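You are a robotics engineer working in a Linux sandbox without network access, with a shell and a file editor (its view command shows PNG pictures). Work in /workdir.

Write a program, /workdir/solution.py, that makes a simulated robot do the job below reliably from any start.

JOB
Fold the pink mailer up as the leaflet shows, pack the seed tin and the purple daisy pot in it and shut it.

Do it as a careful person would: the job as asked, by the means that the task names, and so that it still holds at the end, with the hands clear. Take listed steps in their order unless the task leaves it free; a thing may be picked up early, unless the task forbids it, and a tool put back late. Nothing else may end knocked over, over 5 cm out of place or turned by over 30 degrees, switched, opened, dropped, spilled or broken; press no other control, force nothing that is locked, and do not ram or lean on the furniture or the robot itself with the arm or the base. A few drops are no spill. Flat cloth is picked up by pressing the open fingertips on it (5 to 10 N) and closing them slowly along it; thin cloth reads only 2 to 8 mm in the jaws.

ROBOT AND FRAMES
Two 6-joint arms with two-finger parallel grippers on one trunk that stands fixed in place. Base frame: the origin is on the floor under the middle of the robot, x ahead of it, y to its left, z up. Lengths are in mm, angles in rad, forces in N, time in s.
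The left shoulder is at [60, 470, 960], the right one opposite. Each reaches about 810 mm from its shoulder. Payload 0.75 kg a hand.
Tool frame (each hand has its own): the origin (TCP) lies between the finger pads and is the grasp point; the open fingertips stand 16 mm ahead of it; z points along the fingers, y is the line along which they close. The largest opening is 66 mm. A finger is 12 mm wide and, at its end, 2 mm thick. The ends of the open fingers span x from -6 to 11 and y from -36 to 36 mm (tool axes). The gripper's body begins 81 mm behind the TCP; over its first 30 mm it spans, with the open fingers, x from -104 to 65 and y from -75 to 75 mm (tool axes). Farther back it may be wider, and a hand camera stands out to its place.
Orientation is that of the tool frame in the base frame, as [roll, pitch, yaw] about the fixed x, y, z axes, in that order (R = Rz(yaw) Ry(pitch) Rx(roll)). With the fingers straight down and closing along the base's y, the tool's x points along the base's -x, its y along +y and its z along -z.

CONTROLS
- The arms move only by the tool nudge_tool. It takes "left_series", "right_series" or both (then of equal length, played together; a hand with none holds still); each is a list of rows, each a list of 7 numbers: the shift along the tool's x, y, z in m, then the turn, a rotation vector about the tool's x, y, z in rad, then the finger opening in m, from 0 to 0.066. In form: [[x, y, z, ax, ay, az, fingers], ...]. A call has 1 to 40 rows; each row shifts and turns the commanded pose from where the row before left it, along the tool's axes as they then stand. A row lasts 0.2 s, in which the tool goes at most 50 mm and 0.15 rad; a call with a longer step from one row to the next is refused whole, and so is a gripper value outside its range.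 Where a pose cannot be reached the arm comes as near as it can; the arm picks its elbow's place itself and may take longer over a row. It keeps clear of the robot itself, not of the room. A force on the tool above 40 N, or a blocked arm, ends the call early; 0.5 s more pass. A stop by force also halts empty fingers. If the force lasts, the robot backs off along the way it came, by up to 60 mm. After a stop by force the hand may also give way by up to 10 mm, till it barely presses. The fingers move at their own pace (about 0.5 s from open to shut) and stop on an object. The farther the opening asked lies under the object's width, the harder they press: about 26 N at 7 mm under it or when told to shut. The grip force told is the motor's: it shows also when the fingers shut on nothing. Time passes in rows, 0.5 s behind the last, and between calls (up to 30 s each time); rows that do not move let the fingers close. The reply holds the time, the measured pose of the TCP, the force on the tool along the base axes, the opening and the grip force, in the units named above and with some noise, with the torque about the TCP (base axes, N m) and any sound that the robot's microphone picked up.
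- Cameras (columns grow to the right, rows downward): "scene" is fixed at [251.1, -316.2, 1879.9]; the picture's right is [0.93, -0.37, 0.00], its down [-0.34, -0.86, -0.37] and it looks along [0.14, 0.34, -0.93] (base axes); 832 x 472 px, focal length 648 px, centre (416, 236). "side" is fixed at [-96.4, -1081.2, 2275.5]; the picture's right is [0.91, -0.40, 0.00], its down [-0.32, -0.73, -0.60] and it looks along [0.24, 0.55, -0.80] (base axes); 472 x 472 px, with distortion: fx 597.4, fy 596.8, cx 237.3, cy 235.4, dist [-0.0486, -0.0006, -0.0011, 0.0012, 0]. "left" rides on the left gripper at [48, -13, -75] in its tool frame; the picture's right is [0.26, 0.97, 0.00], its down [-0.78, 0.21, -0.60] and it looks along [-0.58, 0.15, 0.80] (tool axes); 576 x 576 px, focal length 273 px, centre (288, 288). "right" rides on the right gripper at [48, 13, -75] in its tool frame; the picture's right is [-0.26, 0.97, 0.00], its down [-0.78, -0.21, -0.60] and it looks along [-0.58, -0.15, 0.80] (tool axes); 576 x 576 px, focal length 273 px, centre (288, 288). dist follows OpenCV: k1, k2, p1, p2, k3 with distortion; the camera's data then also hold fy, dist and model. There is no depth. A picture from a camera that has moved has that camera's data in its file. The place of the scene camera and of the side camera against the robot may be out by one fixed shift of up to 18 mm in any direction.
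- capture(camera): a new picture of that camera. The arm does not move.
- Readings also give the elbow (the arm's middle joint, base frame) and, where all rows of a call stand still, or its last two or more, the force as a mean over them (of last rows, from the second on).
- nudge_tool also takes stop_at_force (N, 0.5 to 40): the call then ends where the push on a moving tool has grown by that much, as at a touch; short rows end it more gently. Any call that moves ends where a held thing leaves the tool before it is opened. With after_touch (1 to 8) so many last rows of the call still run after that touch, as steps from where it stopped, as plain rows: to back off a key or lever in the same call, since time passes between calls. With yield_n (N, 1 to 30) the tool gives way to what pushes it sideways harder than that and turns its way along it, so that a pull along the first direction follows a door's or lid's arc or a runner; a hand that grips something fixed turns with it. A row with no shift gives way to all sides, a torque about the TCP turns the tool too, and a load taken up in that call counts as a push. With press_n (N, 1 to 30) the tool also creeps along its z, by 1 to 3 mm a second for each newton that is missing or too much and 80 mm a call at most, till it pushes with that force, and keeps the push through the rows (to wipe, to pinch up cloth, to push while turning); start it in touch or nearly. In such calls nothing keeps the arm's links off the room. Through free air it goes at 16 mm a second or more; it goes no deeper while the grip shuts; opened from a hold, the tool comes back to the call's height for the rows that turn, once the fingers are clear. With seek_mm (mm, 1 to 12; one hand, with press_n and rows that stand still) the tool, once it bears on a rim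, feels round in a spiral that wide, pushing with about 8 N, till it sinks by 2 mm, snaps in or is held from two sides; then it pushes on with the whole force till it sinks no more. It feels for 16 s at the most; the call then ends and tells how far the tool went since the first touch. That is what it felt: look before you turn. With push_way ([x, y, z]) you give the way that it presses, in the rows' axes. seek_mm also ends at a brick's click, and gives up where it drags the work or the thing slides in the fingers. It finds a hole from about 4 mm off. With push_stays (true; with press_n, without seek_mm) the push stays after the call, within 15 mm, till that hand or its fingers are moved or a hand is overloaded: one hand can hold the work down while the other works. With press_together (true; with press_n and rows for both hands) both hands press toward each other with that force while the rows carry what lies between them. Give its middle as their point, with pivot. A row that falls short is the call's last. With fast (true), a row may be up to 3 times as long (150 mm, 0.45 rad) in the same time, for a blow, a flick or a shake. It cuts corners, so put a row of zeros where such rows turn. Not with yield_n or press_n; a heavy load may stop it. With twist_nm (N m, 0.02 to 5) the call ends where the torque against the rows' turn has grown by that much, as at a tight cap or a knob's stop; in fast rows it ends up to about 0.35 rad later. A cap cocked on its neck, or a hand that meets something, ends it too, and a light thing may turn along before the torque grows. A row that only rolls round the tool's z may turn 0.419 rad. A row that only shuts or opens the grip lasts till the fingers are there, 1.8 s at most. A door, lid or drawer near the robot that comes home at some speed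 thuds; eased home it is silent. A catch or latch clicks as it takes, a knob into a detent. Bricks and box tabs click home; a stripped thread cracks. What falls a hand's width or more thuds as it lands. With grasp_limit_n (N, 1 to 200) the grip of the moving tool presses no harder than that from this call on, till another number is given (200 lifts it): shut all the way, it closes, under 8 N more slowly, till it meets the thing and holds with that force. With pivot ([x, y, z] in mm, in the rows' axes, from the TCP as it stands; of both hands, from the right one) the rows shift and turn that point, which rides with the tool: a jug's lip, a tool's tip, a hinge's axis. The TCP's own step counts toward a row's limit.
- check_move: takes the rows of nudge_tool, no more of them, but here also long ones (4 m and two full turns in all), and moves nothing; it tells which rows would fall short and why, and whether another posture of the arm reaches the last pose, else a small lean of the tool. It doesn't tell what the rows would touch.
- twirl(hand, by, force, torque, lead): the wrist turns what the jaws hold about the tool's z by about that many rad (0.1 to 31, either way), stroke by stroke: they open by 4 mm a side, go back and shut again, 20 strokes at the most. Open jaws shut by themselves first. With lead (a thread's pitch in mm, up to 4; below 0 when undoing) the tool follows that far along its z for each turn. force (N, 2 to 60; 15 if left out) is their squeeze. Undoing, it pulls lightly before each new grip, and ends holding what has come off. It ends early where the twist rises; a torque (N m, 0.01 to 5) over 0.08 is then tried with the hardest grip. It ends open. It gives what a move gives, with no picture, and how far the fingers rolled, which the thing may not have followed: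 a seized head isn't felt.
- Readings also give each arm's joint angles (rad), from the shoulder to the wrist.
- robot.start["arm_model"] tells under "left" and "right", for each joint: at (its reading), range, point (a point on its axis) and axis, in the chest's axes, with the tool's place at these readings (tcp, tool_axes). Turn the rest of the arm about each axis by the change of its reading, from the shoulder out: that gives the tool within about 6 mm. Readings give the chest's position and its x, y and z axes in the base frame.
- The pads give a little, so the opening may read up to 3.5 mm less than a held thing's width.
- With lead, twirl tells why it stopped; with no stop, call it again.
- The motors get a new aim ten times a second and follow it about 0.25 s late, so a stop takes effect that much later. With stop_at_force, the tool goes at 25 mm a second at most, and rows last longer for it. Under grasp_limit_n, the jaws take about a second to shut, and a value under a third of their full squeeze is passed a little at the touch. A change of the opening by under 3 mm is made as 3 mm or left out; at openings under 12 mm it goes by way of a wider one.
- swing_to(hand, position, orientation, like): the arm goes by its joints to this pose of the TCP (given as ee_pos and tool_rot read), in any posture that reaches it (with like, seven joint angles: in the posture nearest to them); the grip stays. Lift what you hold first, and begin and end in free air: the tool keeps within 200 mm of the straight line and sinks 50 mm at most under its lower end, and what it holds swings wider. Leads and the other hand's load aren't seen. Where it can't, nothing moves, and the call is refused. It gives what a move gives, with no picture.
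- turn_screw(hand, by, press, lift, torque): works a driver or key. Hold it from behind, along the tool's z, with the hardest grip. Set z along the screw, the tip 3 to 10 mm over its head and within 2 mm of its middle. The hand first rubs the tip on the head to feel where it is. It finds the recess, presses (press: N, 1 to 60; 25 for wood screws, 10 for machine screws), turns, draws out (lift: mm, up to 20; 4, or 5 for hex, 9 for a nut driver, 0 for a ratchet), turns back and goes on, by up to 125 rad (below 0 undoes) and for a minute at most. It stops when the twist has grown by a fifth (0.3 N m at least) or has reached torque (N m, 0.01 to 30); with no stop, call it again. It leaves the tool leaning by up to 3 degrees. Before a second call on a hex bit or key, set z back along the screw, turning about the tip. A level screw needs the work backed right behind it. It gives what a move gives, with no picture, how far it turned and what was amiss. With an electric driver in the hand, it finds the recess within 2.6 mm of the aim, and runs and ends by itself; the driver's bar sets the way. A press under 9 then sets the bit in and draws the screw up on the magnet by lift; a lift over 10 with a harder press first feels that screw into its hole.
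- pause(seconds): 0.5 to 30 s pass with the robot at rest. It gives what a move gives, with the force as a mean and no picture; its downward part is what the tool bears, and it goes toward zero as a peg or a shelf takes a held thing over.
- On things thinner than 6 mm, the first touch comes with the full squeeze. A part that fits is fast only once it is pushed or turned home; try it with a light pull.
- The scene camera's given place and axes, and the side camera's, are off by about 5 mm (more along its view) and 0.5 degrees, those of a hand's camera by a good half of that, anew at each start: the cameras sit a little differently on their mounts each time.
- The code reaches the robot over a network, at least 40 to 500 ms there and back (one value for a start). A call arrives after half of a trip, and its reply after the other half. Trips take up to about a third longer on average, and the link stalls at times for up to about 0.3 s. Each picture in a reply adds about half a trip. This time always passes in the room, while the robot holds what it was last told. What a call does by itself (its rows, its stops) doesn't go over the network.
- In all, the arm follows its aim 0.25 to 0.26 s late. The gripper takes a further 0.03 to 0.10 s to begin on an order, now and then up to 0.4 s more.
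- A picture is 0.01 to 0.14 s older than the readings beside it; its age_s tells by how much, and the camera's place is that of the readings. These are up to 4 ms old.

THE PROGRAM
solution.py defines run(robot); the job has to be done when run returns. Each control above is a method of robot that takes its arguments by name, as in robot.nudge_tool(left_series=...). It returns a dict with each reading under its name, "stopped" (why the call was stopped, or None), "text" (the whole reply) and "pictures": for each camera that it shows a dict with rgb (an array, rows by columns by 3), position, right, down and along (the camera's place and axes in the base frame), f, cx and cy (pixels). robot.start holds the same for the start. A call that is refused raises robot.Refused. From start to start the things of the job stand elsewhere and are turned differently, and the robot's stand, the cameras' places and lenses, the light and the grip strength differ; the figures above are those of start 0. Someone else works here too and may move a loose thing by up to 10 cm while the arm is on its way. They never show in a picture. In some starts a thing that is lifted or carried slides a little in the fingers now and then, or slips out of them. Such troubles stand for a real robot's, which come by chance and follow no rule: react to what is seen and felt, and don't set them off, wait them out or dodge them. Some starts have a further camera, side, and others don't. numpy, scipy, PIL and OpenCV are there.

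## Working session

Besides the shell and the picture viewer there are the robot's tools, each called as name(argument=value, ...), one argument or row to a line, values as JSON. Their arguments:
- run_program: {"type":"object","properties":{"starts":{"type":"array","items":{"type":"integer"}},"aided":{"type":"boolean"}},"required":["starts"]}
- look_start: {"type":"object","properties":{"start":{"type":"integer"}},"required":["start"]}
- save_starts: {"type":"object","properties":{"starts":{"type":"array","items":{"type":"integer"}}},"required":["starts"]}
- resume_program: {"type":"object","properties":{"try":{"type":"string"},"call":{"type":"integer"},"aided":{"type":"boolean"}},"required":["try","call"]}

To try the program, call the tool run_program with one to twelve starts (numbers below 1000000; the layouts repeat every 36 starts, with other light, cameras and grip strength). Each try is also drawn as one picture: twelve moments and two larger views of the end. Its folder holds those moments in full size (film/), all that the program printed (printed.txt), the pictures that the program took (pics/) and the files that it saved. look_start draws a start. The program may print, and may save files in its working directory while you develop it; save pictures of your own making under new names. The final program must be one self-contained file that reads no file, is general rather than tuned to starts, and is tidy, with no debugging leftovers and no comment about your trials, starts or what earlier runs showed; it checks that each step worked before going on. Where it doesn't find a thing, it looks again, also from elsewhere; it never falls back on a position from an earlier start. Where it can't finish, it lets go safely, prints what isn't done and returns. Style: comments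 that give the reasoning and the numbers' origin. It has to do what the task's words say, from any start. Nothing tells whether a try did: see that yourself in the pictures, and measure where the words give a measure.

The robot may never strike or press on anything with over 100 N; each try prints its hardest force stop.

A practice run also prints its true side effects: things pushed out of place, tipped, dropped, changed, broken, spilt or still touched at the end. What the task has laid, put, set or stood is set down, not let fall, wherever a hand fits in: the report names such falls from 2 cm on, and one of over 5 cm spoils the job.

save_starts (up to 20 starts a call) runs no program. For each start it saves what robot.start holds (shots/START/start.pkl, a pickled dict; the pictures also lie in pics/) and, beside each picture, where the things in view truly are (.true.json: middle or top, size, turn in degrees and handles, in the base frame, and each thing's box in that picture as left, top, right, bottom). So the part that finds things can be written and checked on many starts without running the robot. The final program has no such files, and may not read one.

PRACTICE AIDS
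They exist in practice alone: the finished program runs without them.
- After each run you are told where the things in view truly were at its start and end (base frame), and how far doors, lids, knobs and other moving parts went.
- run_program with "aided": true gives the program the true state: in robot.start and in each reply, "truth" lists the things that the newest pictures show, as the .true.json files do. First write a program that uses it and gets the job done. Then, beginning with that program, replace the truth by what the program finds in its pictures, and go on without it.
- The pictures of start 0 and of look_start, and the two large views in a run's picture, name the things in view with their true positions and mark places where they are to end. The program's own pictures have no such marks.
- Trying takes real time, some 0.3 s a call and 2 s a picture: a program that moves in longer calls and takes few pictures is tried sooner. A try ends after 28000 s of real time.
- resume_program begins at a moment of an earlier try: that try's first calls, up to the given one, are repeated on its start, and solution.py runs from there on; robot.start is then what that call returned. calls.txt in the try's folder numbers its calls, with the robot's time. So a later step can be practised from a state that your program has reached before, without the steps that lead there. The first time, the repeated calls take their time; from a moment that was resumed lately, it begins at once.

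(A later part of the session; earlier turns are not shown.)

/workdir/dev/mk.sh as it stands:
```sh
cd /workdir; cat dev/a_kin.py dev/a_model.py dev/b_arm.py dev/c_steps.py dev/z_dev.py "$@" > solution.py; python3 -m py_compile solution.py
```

```bash
cd /workdir; wc -l src/*.py; cat src/mk.sh; cat src/dev.py
```

```text
   143 src/1_kin.py
    65 src/2_model.py
   386 src/3_arm.py
   458 src/4_see.py
   800 src/5_job.py
   159 src/dev.py
    67 src/fake.py
  2078 total
# sh src/mk.sh 'python settings'  -> dev solution ; sh src/mk.sh final -> clean solution
cd /workdir; cat src/1_kin.py src/2_model.py src/3_arm.py src/4_see.py src/5_job.py > solution.py
if [ "$1" != final ]; then cat src/dev.py >> solution.py; [ -f src/exp.py ] && cat src/exp.py >> solution.py; printf '%s\n' "$1" >> solution.py; fi
python3 -m py_compile solution.py


# ================= development wrapper =================
import pickle, builtins, os, sys, time, traceback, copy
np.set_printoptions(precision=1, suppress=True, linewidth=220)
AIDED_LOOK = True; AIDED_THINGS = True; SAVE = True; RESUME = None; STOP_AFTER = None; CHUNK = 0; BOTH = False
_out = open('out.txt', 'w'); _sum = open('sum.txt', 'w')
def log(*a): builtins.print(*a, file=_out, flush=True)
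def print(*a): t = ' '.join(map(str, a)); t = t if 'CRASH' in t else t.split('\n')[0][:150]; log('#', t); builtins.print(t, file=_sum, flush=True)
TN = {'front wall': 'front', 'back wall': 'back', 'lid': 'lid', 'tuck flap': 'tuck'}
for _s in SIDE:
    TN.update({_s + ' outer wall': _s + ' outer', _s + ' wall top': _s + ' top', _s + ' inner wall': _s + ' inner',
               _s + ' front ear': _s + ' front ear', _s + ' back ear': _s + ' back ear', _s + ' lid wing': _s + ' wing'})
def short(k): return ''.join(w[0] for w in k.split()).upper() if ' ' in k else k
class Spy:
    def __init__(s, robot):
        s.robot = robot; s.start = robot.start; s.Refused = robot.Refused; s.n = 0; s.ang = dict.fromkeys(CREASES, 0.0); s.things = {}; s.trace = []; s.pose = None; s.stale = []; s.job = None; s.what = ''; s.note(robot.start)
    def note(s, r):
        T = r.get('truth')
        if not T: return
        P = {'front wall': (-54, 0), 'back wall': (54, 0), 'left outer wall': (0, 83.4), 'right outer wall': (0, -83.4)}; a = []; b = []; yaw = s.pose[2] if s.pose is not None else 0
        for t in T:
            k = t['name'].replace('pink mailer ', ''); s.things[k] = t
            if k in TN: s.ang[TN[k]] = t['now']
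            if k == 'pink mailer': a.append((0, 0)); b.append(t['centre'][:2]); yaw = t['yaw'] + 90
            if k in P: a.append(P[k]); b.append(t['pivot'][:2])
        if a:
            a = np.array(a, float); b = np.array(b); da = a - a.mean(0); db = b - b.mean(0)
            ang = np.arctan2((da[:, 0] * db[:, 1] - da[:, 1] * db[:, 0]).sum(), (da * db).sum()) if len(a) > 2 else np.radians(yaw)
            s.pose = vec(*(b.mean(0) - yawed(ang)[:2, :2] @ a.mean(0)), np.degrees(ang))
        seen = {TN[t['name'][12:]]: t for t in T if t['name'][12:] in TN}; s.stale = [k for k in s.ang if k not in seen]
        for wall, kids in (('back', ('lid', 'left back ear', 'right back ear')), ('front', ('left front ear', 'right front ear')), ('left outer', ('left top',)), ('right outer', ('right top',))):
            for k in kids:
                if wall in s.stale and k in seen and s.pose is not None:
                    Rb = yawed(np.radians(s.pose[2])); X = Rb.T @ (vec(*seen[k]['pivot']) - vec(*s.pose[:2], 741.4))
                    out = np.cross(vec(0, 0, 1), vec(*PANELS[wall][2], 0)); a = np.degrees(np.arctan2(X[2], (X - vec(*PANELS[wall][1], 0)) @ out))
                    if 'ear' in k:
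                        ax = Rb.T @ vec(*seen[k]['axis']); ax = ax * np.sign(ax[2] if abs(ax[2]) > .1 else (ax @ out) * (X - vec(*PANELS[wall][1], 0)) @ out); a = np.degrees(np.arctan2(ax[2], ax @ out))
                    s.ang[wall] = a; s.stale.remove(wall)
    gauge = (np.eye(2), np.zeros(2), 0.)
    def g(s, p): return s.gauge[0] @ vec(*p[:2]) + s.gauge[1]
    def state(s): return None if s.pose is None else vec(*s.g(s.pose), s.pose[2] + s.gauge[2], *s.ang.values())
    def __getattr__(s, name):
        def f(**k):
            r = getattr(s.robot, name)(**k); s.n += 1; s.note(r)
            for l in r.get('text', '').split('\n'):
                if any(w in l for w in ('short', 'sound', 'heard', 'left the tool', 'stopped')): print('   >>', s.n, l[:160])
                elif re.sub(r'[-\d.]+', '', l)[:60] not in SEEN: SEEN.add(re.sub(r'[-\d.]+', '', l)[:60]); s.n > 3 and 'tru' not in l[:12] and log('   TEXT', s.n, l[:200])
            return r
        return f
    def show(s, tag, hands):
        A = s.job.arms; o = f'{s.n} {tag}'
        for h in [h for h in SIDE if h in hands or (BOTH and s.job.holding[h])]:
            a = A.arm[h]; o += f" |{h[0]} {np.round(A.tip(h)).astype(int)} e{np.round(A.miss(h)).astype(int)} F{np.round(A.axes.T @ a.force).astype(int)}" + (f' w{a.opening:.1f}' if .5 < a.opening < 65 else '')
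        box = None
        if s.pose is not None:
            box = (vec(*s.g(s.pose), 741.4), s.pose[2] + s.gauge[2], s.things.get('pink mailer', {}).get('tilt', 0)); d = A.axes.T @ (box[0] - A.origin); y = box[1] - s.job.eyes.state()[2]
            if max(abs(d[:2]).max(), abs(y) * 1.5, box[2]) > 1.5: o += f' box({d[0]:.0f},{d[1]:.0f},{y:.0f},t{box[2]})'
        ang = s.ang if s.pose is not None else s.job.angles
        if not hasattr(s.job, 'shown'): s.job.shown = dict.fromkeys(CREASES, 0)
        ch = {k: round(v) for k, v in ang.items() if abs(v - s.job.shown[k]) >= 1.5}; s.job.shown.update(ch)
        log(re.sub(r'\[ +', '[', re.sub(' +', ' ', o)), *[f'{short(k)}={v}' for k, v in ch.items()])
        s.trace.append(dict(n=s.n, tag=tag, ang=dict(ang), box=box, frame=(A.axes, A.origin), hands={h: (*A.pose(h), A.arm[h].opening) for h in SIDE}, q={h: A.arm[h].aim for h in SIDE}))
S = None; SEEN = set()
_play = Arms.play
def play(self, tracks, free=False, rest=0, **k):
    f = sys._getframe(1); names = []
    while f and f.f_code.co_name != 'until': names.append(f.f_code.co_name); f = f.f_back
    tag = '.'.join([n for n in names if n not in ('move', '<lambda>', 'play')][:2][::-1])
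    n = len(next(iter(tracks.values())))
    try:
        if CHUNK and not free and n > CHUNK:
            for i in range(0, n, CHUNK):
                r = _play(self, {h: t[i:i + CHUNK] for h, t in tracks.items()}, free, rest * (i + CHUNK >= n), **k)
                if i + CHUNK < n: S.show(tag + '~', tracks)
            return r
        return _play(self, tracks, free, rest, **k)
    finally:
        for h in tracks:
            if abs(tracks[h][-1][0] - self.arm[h].offset - self.arm[h].q).max() > .15: print('   BRANCH', S.n, tag, tracks[h][-1][0] - self.arm[h].offset, self.arm[h].q)
        if not (tag.endswith('settle') or tag.startswith('stand_by')): S.show(tag, tracks)
Arms.play = play
_shoot = Eyes.shoot
def shoot(self, camera):
    p = _shoot(self, camera); S.shots[camera] = p; return p
Eyes.shoot = shoot
def dump(kind, eyes, views, **more):
    if SAVE:
        pics = {c: dict(f=S.shots[c]['f'], cx=S.shots[c]['cx'], cy=S.shots[c]['cy'], png=cv2.imencode('.png', np.asarray(S.shots[c]['rgb']))[1], axes=v[0], place=v[1], slack=v[2]) for c, v in views.items()}
        pickle.dump(dict(kind=kind, what=S.what, n=S.n, pics=pics, truth=S.state(), stale=S.stale, things={k: dict(S.things[k], centre=[*S.g(S.things[k]['centre']), S.things[k]['centre'][2]]) for k in THINGS if k in S.things}, gauge=S.gauge,
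                         hands={h: (*a.pose(), a.opening, a.q + a.offset) for h, a in eyes.arms.arm.items()}, **more), open(f'look{S.n:04d}.pkl', 'wb'))
_sight = Eyes.sight
def sight(self, hand):
    ok = _sight(self, hand); S.views = {}
    if ok: v = self.sightings[-1][4]; dump('sight', self, {hand: (v.axes, v.place, v.slack)}, after=self.state(), sighting=self.sightings[-1][:4])
    log(S.n, 'SIGHT', hand, ok, self.state()[:3], np.degrees(self.arms.arm[hand].offset)); return ok
Eyes.sight = sight
_view = Eyes.view
def view(self, camera):
    v = _view(self, camera); S.views[camera] = (v.axes, v.place, v.slack); return v
Eyes.view = view
_look = getattr(Eyes, 'look', None)
def look(self, hands, unsure, moved):
    before = self.state(); S.views = {}; t0 = time.process_time()
    try:
        if AIDED_LOOK:
            for c in ['scene', *SIDE]: self.view(c)
            t = S.state()
            if t is not None: self.believe(t)
        else: _look(self, hands, unsure, moved)
    finally:
        dump('look', self, S.views, before=before, after=self.state(), free=hands, unsure=unsure, moved=moved)
        t, e = S.state(), self.state()
        o = f'{S.n} LOOK {e[:3]} ' + ' '.join(f'{short(k)}={self.angles[k]:.0f}' for k in (unsure if len(unsure) < 8 else CREASES))
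        if t is not None and not AIDED_LOOK:
            o += f' | err {(e - t)[:3]} ' + ' '.join(f'{short(k)}{d:+.0f}' + '?' * (k in S.stale) for k, d in zip(CREASES, (e - t)[3:]) if abs(d) > 2.5) + f' {time.process_time() - t0:.1f}s'
        log(o)
Eyes.look = look
_thing = getattr(Eyes, 'find_thing', None)
def find_thing(self, name, near, hands, *a):
    S.views = {}; p = None
    try:
        if AIDED_THINGS:
            for c in ['scene', *hands]: self.view(c)
            p = S.g(S.things[name]['centre']) if S.pose is not None or near is None else near
        else: p = _thing(self, name, near, hands, *a)
    finally:
        dump('thing', self, S.views, name=name, near=near, after=self.state()); log(S.n, 'THING', name, p, *(['err', p - S.g(S.things[name]['centre'])] if name in S.things and p is not None else []))
    return p
Eyes.find_thing = find_thing
def run(robot):
    global S
    S = Spy(robot); S.shots = {}; S.views = {}; job = S.job = Job(S); skip = None
    if RESUME:
        d = pickle.load(open('/workdir/runs/' + RESUME + '.pkl', 'rb')); S.n = d['n']; skip = d['what']
        for h in SIDE: job.arms.arm[h].__dict__.update(d['arm'][h])
        job.arms.reframe(*d['frame']); job.angles.update(d['eyes'].pop('angles')); job.eyes.__dict__.update(d['eyes']); job.holding.update(d['holding']); job.things.update(d['things']); job.done.update(d['done'])
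        S.ang.update({k: d['ang'][k] for k in S.stale}); S.things = {**d['sthings'], **S.things}; S.gauge = d['gauge']
    try:
        for i, part in enumerate(job.plan()):
            if skip:
                if part[0] == skip: skip = None
                continue
            S.what = part[0]; log('--', part[0]); t0 = time.process_time(); job.until(*part)
            t = S.state() if S.state() is not None else job.eyes.state()
            print(f'c{S.n}', part[0], *([np.round(t[:3]).astype(int)] + [f'{short(k)}={a:.0f}' for k, a in zip(CREASES, t[3:]) if abs(a - getattr(job, 'told', {}).get(k, 0)) > 3])); job.told = dict(zip(CREASES, t[3:]))
            if part[0] == 'find the mailer' and hasattr(job.eyes, 'views'):
                print('   cal', *[np.degrees(a.offset) for a in job.arms.arm.values()], len(job.eyes.sightings), 'err', (job.eyes.state() - t)[:3])
                if S.pose is not None: e = job.eyes.state(); Q = yawed(np.radians(e[2] - S.pose[2]))[:2, :2]; S.gauge = (Q, e[:2] - Q @ S.pose[:2], e[2] - S.pose[2])
                if SAVE: pickle.dump(dict(bare=job.eyes.bare), open('map.pkl', 'wb'))
            pickle.dump(dict(n=S.n, what=part[0], arm={h: a.__dict__ for h, a in job.arms.arm.items()}, frame=(job.arms.origin, job.arms.axes), holding=job.holding, things=job.things, done=job.done, ang=S.ang, sthings=S.things, gauge=S.gauge,
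                             eyes={k: v for k, v in job.eyes.__dict__.items() if k not in ('robot', 'arms', 'views', 'overview', 'sightings')}), open(f'c{S.n}.pkl', 'wb'))
            if part[0] == STOP_AFTER: break
        else: print('ALL DONE')
    except Unfinished as what:
        print('NOT DONE', what)
    except Exception:
        print('CRASH', traceback.format_exc()[-900:])
    pickle.dump(S.trace, open('trace.pkl', 'wb'))
```

```bash
cd /workdir; cat src/5_job.py
```

```text
# ---------------------------------------------------------------- the job

PAD = vec(2.5, 0, 0)            # between the finger pads
# Where the middle of the mailer's floor is brought. Flat, its lid must stay short of the
# leaflet; later, the hands need room between its front wall and the robot's platform.
FLAT_PLACE, WORK_PLACE = vec(315, 30), vec(391, 20)
TIN, POT = 'seed tin', 'purple daisy pot'
# Diameter and height; then the fingertips' height on it, the hand's dip and heading and the
# place in the box. These keep the hand off the walls and the raised lid, and the wings' way free.
THINGS = {TIN: (50, 18, 7, 79, 0, (-5, -19)), POT: (42, 36, 21, 66, 20, (19, 26))}
SIDE_U = 6.0                    # where along a side wall the fingers work


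class Unfinished(Exception):
    """A part of the job failed however often it was tried."""


def viewing(hand, point, azimuth, dip, roll, distance):
    """The hand placed so that its camera sees this point beside the fingers."""
    sight = pointing(azimuth, dip, roll)
    axes = sight @ turn((0, np.radians(20), 0))
    camera = CAMERA_ON_HAND * (1, SIDE[hand], 1)
    return Goal(point - distance * sight[:, 2] + axes @ (TIP - camera), axes, TIP, OPEN)


def wing_grip(hand, back, lid, wing, skew, at, width=None, down=0.0):
    """The jaws across a lid wing, the fingers pointing at its crease and `skew` degrees toward the back wall."""
    Q, t = panel_poses({'back': back, 'lid': lid, hand + ' wing': wing})[hand + ' wing']
    return Goal(Q @ sided(hand, *at, 0) + t, Q @ sided_axes(hand, -90 - skew, 0, -90), PAD, width, -down * UP)


def wall_jaws(hand, dip, lean=0.2):
    """Tool axes for jaws across the side wall, with the big camera housing away from the
    lid, and which finger is then the inner one."""
    fingers, up = sided(hand, lean, -cos(dip), -sin(dip)), sided(hand, 0, -sin(dip), cos(dip))
    axes = axes_of(fingers, up)
    return (axes, 1) if axes[0, 0] > 0 else (axes_of(fingers, -up), -1)


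def on_ridge(hand, along, force, width=14):
    """How the upper fingertip bears on a finished side wall. The lower one meets the
    wall's outside first, which keeps the upper one out of the way of the lid's wing."""
    axes, pad = wall_jaws(hand, 30, 0.1)
    return sided(hand, along, 76.5, 67), axes, force, pad_tip(pad, width), width, sided(hand, 0, 26, 9)


class Job:
    def __init__(self, robot):
        self.arms = Arms(robot)
        self.eyes = Eyes(robot, self.arms)
        self.angles = self.eyes.angles
        self.arms.obstacles = self.obstacles
        self.move, self.travel, self.settle = self.arms.move, self.arms.travel, self.arms.settle
        self.holding = dict.fromkeys(SIDE)      # what each hand holds, how it opens and its way off
        self.things = {}                        # where the things stand that are not packed yet
        self.place, self.leeway = None, 1       # where the mailer should lie for the present step
        self.done = set()

    # ------------------------------------------------------------ looking and holding

    def obstacles(self):
        shape = Shape(self.eyes.state())
        card = np.vstack([COARSE[name] @ Q.T + t for name, Q, t in zip(NAMES, shape.turns, shape.shifts)])
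        return np.vstack([np.c_[card, np.full(len(card), 6.0)][card[:, 2] > TABLE + 8], [(0, 0, 0, 0)],
                          *[(*place, TABLE + 15, 30) for place in self.things.values()]])

    def on_table(self, place):
        """A place on the table in the mailer's frame."""
        return self.arms.from_base(vec(*place, TABLE), np.eye(3))[0]

    def back_off(self, hand, distance, width=None):
        """Opens the jaws and draws the hand back along its fingers."""
        if width is not None:
            self.move({hand: Goal(width=width, push=(0, 0, 0))}, rest=2)
        p, R = self.arms.aim(hand)
        self.move({hand: Goal(p - distance * R[:, 2], tip=np.zeros(3), push=(0, 0, 0))})

    def release(self, hand):
        if self.holding[hand]:
            (_, width, way_off), self.holding[hand] = self.holding[hand], None
            opening = [Goal(width=width), Goal(), Goal()] if width else []
            self.move({hand: [Goal(push=(0, 0, 0)), *opening, *[Goal(self.arms.aimed_tip(hand) + step) for step in way_off]]})

    def stand_by(self, hand, high=False):
        """The hand waits beside the mailer, with all of it in its camera's view."""
        point, dip = (vec(20, 0, 120), 20) if high else (vec(0, 0, 30), 35)
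        goal = viewing(hand, point, -90 * SIDE[hand] - self.eyes.state()[2], dip, 0, 360)
        if np.linalg.norm(self.arms.aimed_tip(hand) - goal.point) > 20:
            self.travel(hand, goal)
        self.arms.resync(hand)

    def look(self, *unsure, high=False, moved=4, free=False):
        """The hands that hold nothing stand by (with `free`, both), and the mailer is measured. `unsure`
        names the creases that may have changed much, `moved` how far (mm) it may have shifted."""
        hands = [hand for hand in SIDE if free or not self.holding[hand]]
        for hand in hands:
            self.release(hand)
        for hand in hands:
            self.stand_by(hand, high)
        self.eyes.look(hands, unsure, moved)

    def holds(self, hand, what):
        return bool(self.holding[hand]) and self.holding[hand][0] == what

    def let_go(self, *unsure, high=False):
        if any(self.holding.values()):
            self.look(*unsure, high=high, moved=8, free=True)

    def bear_down(self, hand, what, point, axes, force, tip=TIP, width=OPEN, above=(0, 0, 30)):
        self.travel(hand, Goal(point + above, axes, tip, width), [Goal(point)])
        self.move({hand: Goal(point + 6 * UP)}, free=True)
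        self.settle(hand, within=1.5)
        self.holding[hand] = (what, None, [6 * UP, vec(*above)])
        self.move({hand: [Goal(point), Goal(push=-force * UP)]}, step=3)

    def press(self, hand, what, point, *how, high=False):
        """Holds the mailer down with the fingertips, and looks where that has left it."""
        if self.holds(hand, what):
            return
        self.let_go(high=high)
        self.bear_down(hand, what, point, *how)
        self.look(high=high)
        if np.linalg.norm((self.arms.tip(hand) - point)[:2]) > 15:
            raise Trouble('the mailer is not where the hand took hold')

    def hold_side(self, hand):
        """On the flat side wall, clear of the ears' swing. It takes more force, as it acts through a crease."""
        self.press(hand, 'side', sided(hand, -10, 142, 5), sided_axes(hand, -90, 38), 26, HEEL)

    def hold_floor(self, hand):
        """Between the standing walls, the hand leaning away from the lid."""
        self.press(hand, 'floor', sided(hand, -8, 22, 5), pointing(180, 98), 20, TIP, 46, (-12, 0, 85))

    def hold_ridge(self, hand):
        self.press(hand, 'ridge', *on_ridge(hand, -5, 16), high=True)
        if self.arms.tip(hand)[2] < 60:
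            raise Trouble('the finger has missed the side wall')

    def hold_front(self, hand, to_place=False):
        """Pinches the front wall, sets it upright, draws the mailer back to its place if asked, and bears down.
        The hand leans out to make room for the other one, but stands steeply between the lid's wings once these are bent."""
        if self.holds(hand, 'front') and not to_place:
            return
        self.let_go('front')
        across, dip = (17, 82) if self.angles['tuck'] > 30 else (40, 65)
        now, upright = (on_panel('front', {'front': a}, -99, across * SIDE[hand]) for a in (self.angles['front'], 89))
        axes = sided_axes(hand, -90, dip, 180)
        way_off = [-42 * axes[:, 2], -42 * axes[:, 2] - vec(45 if dip > 70 else 4, 0, 0)]
        self.travel(hand, Goal(now + way_off[1], axes, PAD, 50 if self.angles['front'] < 85 else 30), [Goal(upright)])
        self.holding[hand] = ('front', 30 if dip > 70 else 36, way_off)
        self.move({hand: [Goal(now + way_off[0]), Goal(now)]}, free=True)
        self.move({hand: Goal(upright, width=8)}, step=3)
        self.pinch(hand, 'front wall')
        self.angles['front'] = 90
        if to_place:
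            self.arms.reframe(vec(*self.place, TABLE), np.eye(3))
            self.move({hand: Goal(upright, axes)}, step=5)
        self.move({hand: Goal(push=-16 * UP)})
        self.look('front', moved=10, high=self.angles['tuck'] > 30)

    def pinch(self, hand, what):
        """One layer of card reads about 2 mm in the shut jaws."""
        self.move({hand: Goal(width=0)}, rest=3)
        if not 0.9 < self.arms.arm[hand].opening < 3.5:
            raise Trouble(f'the {what} is not in the jaws')

    def grip(self, hand, what, goal, then, distance=55):
        """Slides the open jaws over a panel along the fingers, and shuts them."""
        self.travel(hand, Goal(goal.point - distance * goal.axes[:, 2], goal.axes, goal.tip, goal.width), [goal, *then])
        self.move({hand: goal}, free=True)
        self.pinch(hand, what)

    def recover(self):
        """Both hands let go and draw back, the holding one last, and everything is measured anew."""
        for hand in sorted(SIDE, key=lambda hand: bool(self.holding[hand])):
            try:
                if self.holding[hand]:
                    self.release(hand)
                elif (abs(self.arms.tip(hand)) < (240, 230, 60)).all() or (abs(self.arms.tip(hand)) < (240, 140, 240)).all() or self.arms.clearance(hand) < 15:
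                    self.move({hand: Goal(width=min(OPEN, self.arms.arm[hand].opening + 14), push=(0, 0, 0))}, rest=2, grasp_limit_n=200)
                    self.back_off(hand, 65)
            except Trouble:
                self.move({hand: Goal(self.arms.aimed_tip(hand) + 40 * UP, push=(0, 0, 0))})
        self.look(*CREASES, moved=100)

    def until(self, what, done, step, *arguments, tries=4):
        """Repeats a step till its result is seen or felt."""
        lost = False
        for attempt in range(tries):
            try:
                if lost:
                    self.recover()
                    lost = False
                if not done():
                    self.put_in_place(1.6 if attempt else 1)
                    step(*arguments)
                if done():
                    return
            except Trouble as trouble:
                print(f'trying again to {what}: {trouble}')
                lost = True
        raise Unfinished(what)

    # ------------------------------------------------------------ getting ready

    def survey(self):
        """Finds the blank, calibrates both arms and the scene camera on it, and maps the table."""
        eyes, arms = self.eyes, self.arms
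        for azimuth in (90, 60, 115):
            for hand, s in SIDE.items():
                self.travel(hand, viewing(hand, self.on_table((400, 30 * s)), -azimuth * s, 50, 0, 500))
                arms.resync(hand)
            if eyes.find_blank():
                break
        else:
            raise Trouble('the mailer is not in sight')
        eyes.sightings, eyes.touches, eyes.scene = [], [], None
        for hand, s in SIDE.items():
            away = Goal(arms.aimed_tip(hand), arms.aim(hand)[1], TIP)
            for azimuth, dip, roll in ((90, 48, 0), (50, 62, -90), (15, 70, 180), (75, 45, 180), (100, 55, -90), (70, 62, 0)):
                # Where the blank lies far from this arm, the hand looks at it from nearer its shoulder.
                for nearer in (0, 80, 160):
                    point = vec(50, 0, 0) + nearer * arms.axes.T @ unit((shoulder(hand) - arms.origin) * (1, 1, 0))
                    goal = viewing(hand, point, -azimuth * s - eyes.state()[2], dip, roll * s, 330)
                    try:
                        if arms.gap(hand, goal.point, goal.axes) > 25:
                            self.travel(hand, goal)
                            eyes.sight(hand)
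                            break
                    except Trouble:
                        continue
            self.travel(hand, away)
        eyes.finish_survey()
        # A camera cannot tell how far ahead of it the fingertips are, so each hand also touches the blank.
        for hand in SIDE:
            spot, axes = self.flat_spot(hand)
            self.bear_down(hand, 'touch', spot + 4 * UP, axes, 0, HEEL, 0)
            self.move({hand: Goal(spot - 7 * UP, push=-6 * UP)}, step=3, rest=2)
            eyes.touches.append((hand, arms.arm[hand].q))
            self.release(hand)
        eyes.calibrate()
        self.done.add('survey')

    def in_the_way(self, places, margin=0):
        """Whether things at these places would meet the hands or the blank on its way."""
        u, v = np.moveaxis(places - WORK_PLACE, -1, 0)
        blocked = u < np.interp(v, [-310, -235, -120, -50], [125, 166, 166, 213]) - margin
        for state in np.linspace(self.eyes.state(), np.r_[FLAT_PLACE, np.zeros(1 + len(CREASES))], 8):
            rim = RIM[::3] @ yawed(np.radians(state[2])).T + vec(*state[:2], 0)
            blocked |= cdist(places.reshape(-1, 2), rim[:, :2]).min(1).reshape(blocked.shape) < 42 - margin
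        return blocked

    def spare_reach(self, name, places):
        """How much farther out the right hand could take this thing at the dip it is packed at."""
        return 588 + 216 * cos(THINGS[name][3]) - np.linalg.norm(places - shoulder(RIGHT)[:2], axis=-1)

    def parked(self, name):
        return not self.in_the_way(self.things[name], 7) and self.spare_reach(name, self.things[name]) > 0

    def pick(self, name, dip, roll, then):
        """Takes a thing up with the right hand. `then` gives the goals that follow, for the hand's axes."""
        _, height, low = THINGS[name][:3]
        arms = self.arms
        for _ in range(3):
            place, options = self.things.pop(name), []
            for heading in range(-50, 100, 10):
                axes = pointing(heading - self.eyes.state()[2], dip, roll)
                gap = arms.gap(RIGHT, self.on_table(place) + low * UP, axes)
                options.append((abs(heading - 10) / 10 - min(gap, 15), axes))
            self.things[name] = place
            for _, axes in sorted(options, key=lambda option: option[0]):
                point = self.on_table(place) + low * UP
                try:
                    self.travel(RIGHT, Goal(point + (height + 35) * UP, axes, TIP, OPEN), [Goal(point), *then(point, axes)])
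                    break
                except Trouble:
                    continue
            else:
                raise Trouble(f'the {name} is out of reach')
            self.settle(RIGHT)
            self.things[name] = self.eyes.find_thing(name, place, [RIGHT])
            if np.linalg.norm(self.things[name] - place) < 20:
                break
        point = self.on_table(self.things[name]) + low * UP
        self.move({RIGHT: Goal(point + (height - low + 8) * UP)}, free=True)
        self.settle(RIGHT)
        self.move({RIGHT: Goal(point)}, step=8)
        self.move({RIGHT: Goal(width=20)}, rest=5, grasp_limit_n=12)
< truncated lines 291-539 >
...        first, way = at(now, 22), [at(a) for a in (10, 25, 45, 70, 95, 120) if a > now]
            self.travel(hand, Goal(first.point + sided(hand, 0, 25, 15), first.axes, TIP, 0), way)
            self.move({hand: first}, free=True)
            self.settle(hand)
            self.move({hand: way}, step=6)
            self.move({hand: [at(100), at(80), at(60), at(45), at(45, 14)]})
            self.back_off(hand, 40)
            self.angles[ear] = 58
        self.squeeze(hand, ear, 84 * end, 24)
        self.look(ear, wall)

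    def swing_lid(self, *stations):
        """Takes the lid by its left wing through these angles of back wall, lid and wing."""
        self.hold_front(RIGHT)
        way = [wing_grip(LEFT, *angles, 20, (165, 100)) for angles in stations]
        self.grip(LEFT, 'lid wing', wing_grip(LEFT, self.angles['back'], self.angles['lid'], self.angles['left wing'], 20, (165, 100), 45), way)
        self.move({LEFT: way})
        self.back_off(LEFT, 55, 45)
        self.angles.update(zip(('back', 'lid', 'left wing'), stations[-1]))
        self.look('back', 'lid', 'left wing', high=True)

    def stand_back(self):
        """Folding the ears has pushed the back wall outward. If it leans by ten degrees, its
        ears' corners rise so far that the side wall cannot close over them."""
        self.swing_lid((88, 0, -14), (94, 2, -14), (96, 8, -3), (91, 2, -3), (87, 0, -3))

    def lean_lid(self):
        """Bends the lid back a little, out of the way of the hand that packs."""
        self.swing_lid((90, -8, -3), (90, -22, -3), (90, -34, -3), (89, -20, -3), (89, -8, -3))
        self.done.add('lean')

    def fold_side(self, hand):
        """Stands the outer wall up and rolls the inner wall over the ears, down into its slots."""
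        holder, s = OTHER[hand], SIDE[hand]
        if not self.side_stands(holder):
            self.stand_back()
        self.hold_front(holder)
        chain = [f'{hand} {part}' for part in ('outer', 'top', 'inner')]

        def under(a):
            """The shut fingers under the flap's end, which they raise to this angle."""
            axes, pad = wall_jaws(hand, 38)
            slant, depth = max(a, 60), np.interp(a, [60, 88], [34, 50])
            return Goal(sided(hand, SIDE_U, 83.4 + 135.5 * cos(a) - depth * cos(slant) + 3 * sin(slant),
                              1.4 + 135.5 * sin(a) - depth * sin(slant) - 3 * cos(slant)),
                        axes @ yawed(-s * np.radians(np.interp(a, [24, 88], [102, 80]))), pad_tip(pad, 0), 0)

        def on_inner(outer, top, inner, along, dip, off=2.0, clear=0, roll=0):
            """One finger on the inner wall; the other, once the jaws open, stands `clear` of the upright outer wall."""
            axes, pad = wall_jaws(hand, dip)
            point = on_panel(chain[2], dict(zip(chain, (outer, top, inner))), SIDE_U, (155.1 + along) * s, -off)
            width = 0 if roll else (85.3 + clear - s * point[1]) / sin(dip)
            return Goal(point, axes @ yawed(-s * np.radians(roll)), pad_tip(pad, width), width)

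        def on_outer(a, off=2.0):
            """A wall that has sprung open again: one finger behind its ridge, the other over the inner wall."""
            (axes, pad), width = wall_jaws(hand, np.interp(a, [60, 89], [68, 72])), np.interp(a, [70, 89], [OPEN, 52])
            point = on_panel(chain[0], {chain[0]: a}, SIDE_U, 148.2 * s, -off) + 14 * axes[:, 2]
            return Goal(point, axes, pad_tip(-pad, width), width)

        over = [on_inner(*x) for x in ((91, 15, 8, 13, 44, 4.5, 0, 70), (91, 35, 8, 13, 56, 4.5, 0, 45), (91, 55, 8, 13, 68, 3.5, 0, 20),
                                       (91, 70, 8, 14, 74, 3, 10), (91, 82, 10, 16, 76, 2.4, 12), (91, 80, 30, 22, 82, 2.4, 11))]
        down = [on_inner(*x) for x in ((91, 80, 50, 33, 88, 2, 6), (90, 82, 58, 46, 90, 2, 1), (90, 84, 64, 58, 90))]
        # The finger rises as it pushes the inner wall home, which eases the tabs over the floor.
        home = [on_inner(90, *x, 90, 1.4) for x in ((82, 78, 57), (76, 91, 54), (68, 105, 51), (64, 117, 48))]
        outer, top, inner = (self.angles[name] for name in chain)
        if top + inner > 60:
            first, way = on_outer(outer, 7), [on_outer(a) for a in np.linspace(outer, 89, 5)]
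            self.travel(hand, Goal(first.point - 50 * first.axes[:, 2], first.axes, first.tip, first.width), way + down + home)
            self.move({hand: [first, *way]}, step=8)
        else:
            way = [under(a) for a in (24, 30, 36, 44, 52, 60, 68, 76, 82, 88)]
            self.travel(hand, Goal(sided(hand, SIDE_U, 240, 35), way[0].axes, way[0].tip, 0), way + over + down + home)
            self.move({hand: Goal(sided(hand, SIDE_U, 232, 14))}, free=True)
            self.settle(hand)
            # The holding hand tips the mailer about its far edge, which lifts the flap off the table.
            grip, axes = self.arms.aimed_tip(holder), self.arms.aim(holder)[1]
            edge, tipped = sided(holder, 0, 83.4, 0), turn((s * np.radians(10), 0, 0))
            self.move({holder: Goal(edge + tipped @ (grip - edge), tipped @ axes, push=(0, 0, 0))}, step=6)
            self.move({hand: [Goal(sided(hand, SIDE_U, 203, 14)), way[0]]}, step=8)
            self.move({holder: [Goal(grip, axes), Goal(push=-14 * UP)], hand: way[1:3]}, step=6)
            self.angles.update(zip(chain, (27, 10, 9)))
            self.eyes.look([holder], chain, 6)
            self.move({hand: way[3:]})
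            self.move({hand: over}, step=6)
        self.move({hand: down}, step=6)
        self.arms.clicks = 0
        self.move({hand: home}, step=3)
        for grip in (10, 13, 13):
            if self.arms.clicks < 2:
                # Squeezed home, then lightly pinched, the inner wall is drawn down into its slots by the sliding fingers.
                if grip > 10:
                    self.move({hand: Goal(width=14)}, rest=2)
                    self.move({hand: Goal((*self.arms.tip(hand)[:2], 25))}, step=8)
                self.move({hand: Goal(width=0, tip=TIP)}, rest=3, grasp_limit_n=200)
                self.move({hand: [Goal(push=-2 * grip * UP), Goal(self.arms.aimed_tip(hand) - 6 * UP)]}, step=2, rest=2, grasp_limit_n=grip)
                self.move({hand: Goal(self.arms.tip(hand) - 2 * UP, push=(0, 0, 0))})
        self.move({hand: Goal(width=24, tip=TIP)}, rest=3, grasp_limit_n=200)
        self.back_off(hand, 85)
        if self.arms.clicks >= 2:
            self.done.add(chain[2])
        self.angles.update(zip(chain, (90, 81, 98)))
        self.angles.update({f'{hand} front ear': 90, f'{hand} back ear': 90})
        self.look(*chain, 'back')

    def latch_side(self, hand):
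        """A wall that stands but has not clicked rests on its tabs; a push on its ridge sends them home."""
        self.arms.clicks = 0
        for along in (0, 25, -25):
            if not self.arms.clicks:
                self.bear_down(hand, 'ridge', *on_ridge(hand, along, 26))
                self.release(hand)
        self.done.add(hand + ' inner')
        self.look()

    def side_stands(self, hand):
        return self.angles[hand + ' outer'] > 82 and self.angles[hand + ' top'] + self.angles[hand + ' inner'] > 165

    # ------------------------------------------------------------ packing and shutting

    def pack(self, name):
        """The thing is carried round the lid's wing and in over the side wall."""
        _, _, low, dip, heading, place = THINGS[name]
        self.let_go()
        self.things[name] = self.eyes.find_thing(name, self.things[name], [])
        end, axes = vec(*place, CARD + low), pointing(heading, dip, 180)
        way = self.pick(name, dip, 180, lambda point, _: [
            Goal(point + 46 * UP), Goal((point[0], min(point[1], -235), 46 + low)), Goal((-30, -225, 46 + low), axes),
            Goal((-30, -190, 80 + low)), Goal((-30, end[1], 80 + low)), Goal(end + (-8, 0, 76)), Goal(end)])
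        self.move({RIGHT: way[:2]}, free=True)
        self.eyes.look([LEFT], (), 15)
        self.move({RIGHT: way[2:-1]}, free=True)
        self.set_down(name, end, vec(-12, 0, 95))
        del self.things[name]
        self.look()

    def bend_tuck(self):
        self.hold_ridge(RIGHT)

        def at(tuck, lid=-6, width=None):
            Q, t = panel_poses({'back': 90, 'lid': lid, 'tuck': tuck})['tuck']
            return Goal(Q @ vec(262, 57, 0) + t, Q @ pointing(-112, 0, -90), PAD, width)

        now = self.angles['tuck']
        way = [at(a) for a in (*np.arange(now, 130, 15), 138, 120, 105, 90, 75)]
        self.grip(LEFT, 'tuck flap', at(now, self.angles['lid'] + self.angles['back'] - 90, 50), way, 45)
        self.move({LEFT: way})
        self.back_off(LEFT, 55, 36)
        self.angles.update({'tuck': 68, 'lid': -7})
        self.look('tuck', 'lid', high=True)

    def bend_wing(self, hand):
        """The lid gives way to a push, so the wing is first rolled round in loose jaws."""
        self.hold_ridge(OTHER[hand])
        wing = hand + ' wing'

        def at(a, width=None, back=0):
            Q, t = panel_poses({**self.angles, wing: a})[wing]
            fingers = Q @ sided(hand, -sin(14), -cos(14), 0)
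            axes = min((axes_of(fingers, k * Q[:, 2]) for k in (1, -1)), key=lambda R: R[2, 0])
            return Goal(Q @ sided(hand, 172, 92, 0) + t - back * fingers, axes, TIP, width)

        now = self.angles[wing]
        way = [at(a) for a in (*np.linspace(now, 106, 9), 93, 80, 66, 53)]
        self.travel(hand, at(now, 40, 60), way)
        self.move({hand: at(now, 40)}, free=True)
        self.move({hand: Goal(width=6)}, rest=2)
        self.move({hand: way})
        self.back_off(hand, 55, 30)
        self.angles[wing] = 45
        self.look(wing, 'lid', high=True)

    def fold_wing(self, hand):
        """This pushes sideways high up, and would tip the box over a finger on its ridge."""
        self.hold_front(OTHER[hand])
        self.squeeze(hand, hand + ' wing', 155, 33)
        self.look(hand + ' wing', 'lid', high=True)

    def shut_lid(self, hand=RIGHT):
        """The open jaws straddle the corner of lid and tuck. They hold the tuck bent in so far
        that it passes inside the front wall, which takes 108 degrees, and carry the lid down."""
        self.hold_ridge(OTHER[hand])
        s = SIDE[hand]

        def straddle(lid, tuck, along, dip, gap=0, force=0):
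            ahead, across = vec(cos(dip), 0, -sin(dip)), vec(sin(dip), 0, cos(dip))
            axes, pad = axes_of(cos(28) * ahead - vec(0, s * sin(28), 0), across), -1
            if axes[1, 0] * s < 0:
                axes, pad = axes @ yawed(np.pi), 1
            angles = {'back': 90, 'lid': lid, 'tuck': tuck}
            point = on_panel('tuck', angles, 223.7 + along, 24 * s, -3)
            top = np.array([on_panel('lid', angles, u, 0, -2.5) for u in range(225, 170, -2)]) - point
            width = min(OPEN, (top[top @ ahead <= max(0, top[0] @ ahead)] @ across).max() + gap)
            return Goal(point, axes, pad_tip(pad, width), width, -force * vec(cos(lid), 0, sin(lid)))

        now, tuck = self.angles['lid'] + self.angles['back'] - 90, self.angles['tuck']
        way = [straddle(*x) for x in ((now, tuck, 30, 80, 14), (now + 2, 100, 30, 80, 14), (now + 4, 126, 30, 80, 10))]
        way += [straddle(lid, np.interp(lid, [57, 72], [132, 118]), np.interp(lid, [10, 57, 72], [28, 22, 16]), np.interp(lid, [10, 72], [80, 64]), 0, 1.5)
                for lid in (10, 22, 34, 46, 57, 65, 72) if lid > now + 4]
        last = way[-1]
        press = [Goal(on_panel('lid', {'back': 90, 'lid': lid}, 203, 24 * s, -3), last.axes, pad_tip(-np.sign(last.tip[1]), 52), 52, -force * UP)
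                 for lid, force in ((72, 1), (80, 2), (86, 3), (90, 4), (90, 10))]
        self.travel(hand, Goal(way[0].point + 30 * UP, way[0].axes, way[0].tip, way[0].width), way + press)
        self.settle(hand)
        self.move({hand: way}, step=8)
        self.move({hand: press[0]}, step=5)
        self.release(OTHER[hand])
        self.move({hand: press[1:]}, step=5, rest=2)
        self.move({hand: [Goal(push=(0, 0, 0)), Goal(press[-1].point + 60 * UP)]})
        self.angles.update({'lid': 90, 'tuck': 89})
        self.look('lid', 'tuck', free=True)

    # ------------------------------------------------------------ all of it

    def plan(self):
        """Each part of the job in the leaflet's order: its name, the test that it is done, and the step that does it."""
        angles, done = self.angles, self.done
        yield 'find the mailer', lambda: 'survey' in done, self.survey
        for name in THINGS:
            yield f'find the {name}', lambda: name in self.things, lambda: self.things.update({name: self.eyes.find_thing(name, None, list(SIDE))})
        for name in sorted(THINGS, key=lambda name: -self.things[name][0]):
            yield f'move the {name} aside', lambda: self.parked(name), self.park, name
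        self.place, self.leeway = FLAT_PLACE, 1.5
        yield 'prise up a lid wing', lambda: angles['left wing'] > 24, self.prise_wing
        yield 'raise the back wall', lambda: angles['back'] > 26, self.raise_back
        self.place, self.leeway = WORK_PLACE, 1
        yield 'bend the front wall', lambda: angles['front'] > 16, self.bend_front
        yield 'fold the back wall', lambda: angles['back'] > 74, self.overfold_back
        yield 'fold the front wall', lambda: angles['front'] > 64, self.overfold_front
        self.leeway = 1.25
        for hand in SIDE:
            for wall in ('back', 'front'):
                ear = f'{hand} {wall} ear'
                yield f'fold the {ear}', lambda: ear in done and angles[ear] > 80, self.fold_ear, hand, wall
        self.leeway = 1.6
        for hand in SIDE:
            yield f'fold the {hand} side wall', lambda: self.side_stands(hand), self.fold_side, hand
            yield f'latch the {hand} side wall', lambda: hand + ' inner' in done, self.latch_side, hand
            yield 'lean the lid back', lambda: 'lean' in done, self.lean_lid
        for name in THINGS:
            yield f'pack the {name}', lambda: name not in self.things, self.pack, name
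        yield 'bend the tuck flap', lambda: angles['tuck'] > 55, self.bend_tuck
        for hand in SIDE:
            yield f'bend the {hand} lid wing', lambda: angles[hand + ' wing'] > 35, self.bend_wing, hand
        for hand in SIDE:
            yield f'fold the {hand} lid wing', lambda: angles[hand + ' wing'] > 84, self.fold_wing, hand
        yield 'shut the lid', lambda: angles['lid'] + angles['back'] > 176, self.shut_lid


def run(robot):
    job = Job(robot)
    try:
        for part in job.plan():
            job.until(*part)
    except Unfinished as what:
        print(f'Not done: could not {what}, nor do what comes after it.')
        try:
            job.recover()
        except Trouble as trouble:
            print(f'The hands may not be clear: {trouble}')
    else:
        print('The mailer is folded, packed and shut.')
```

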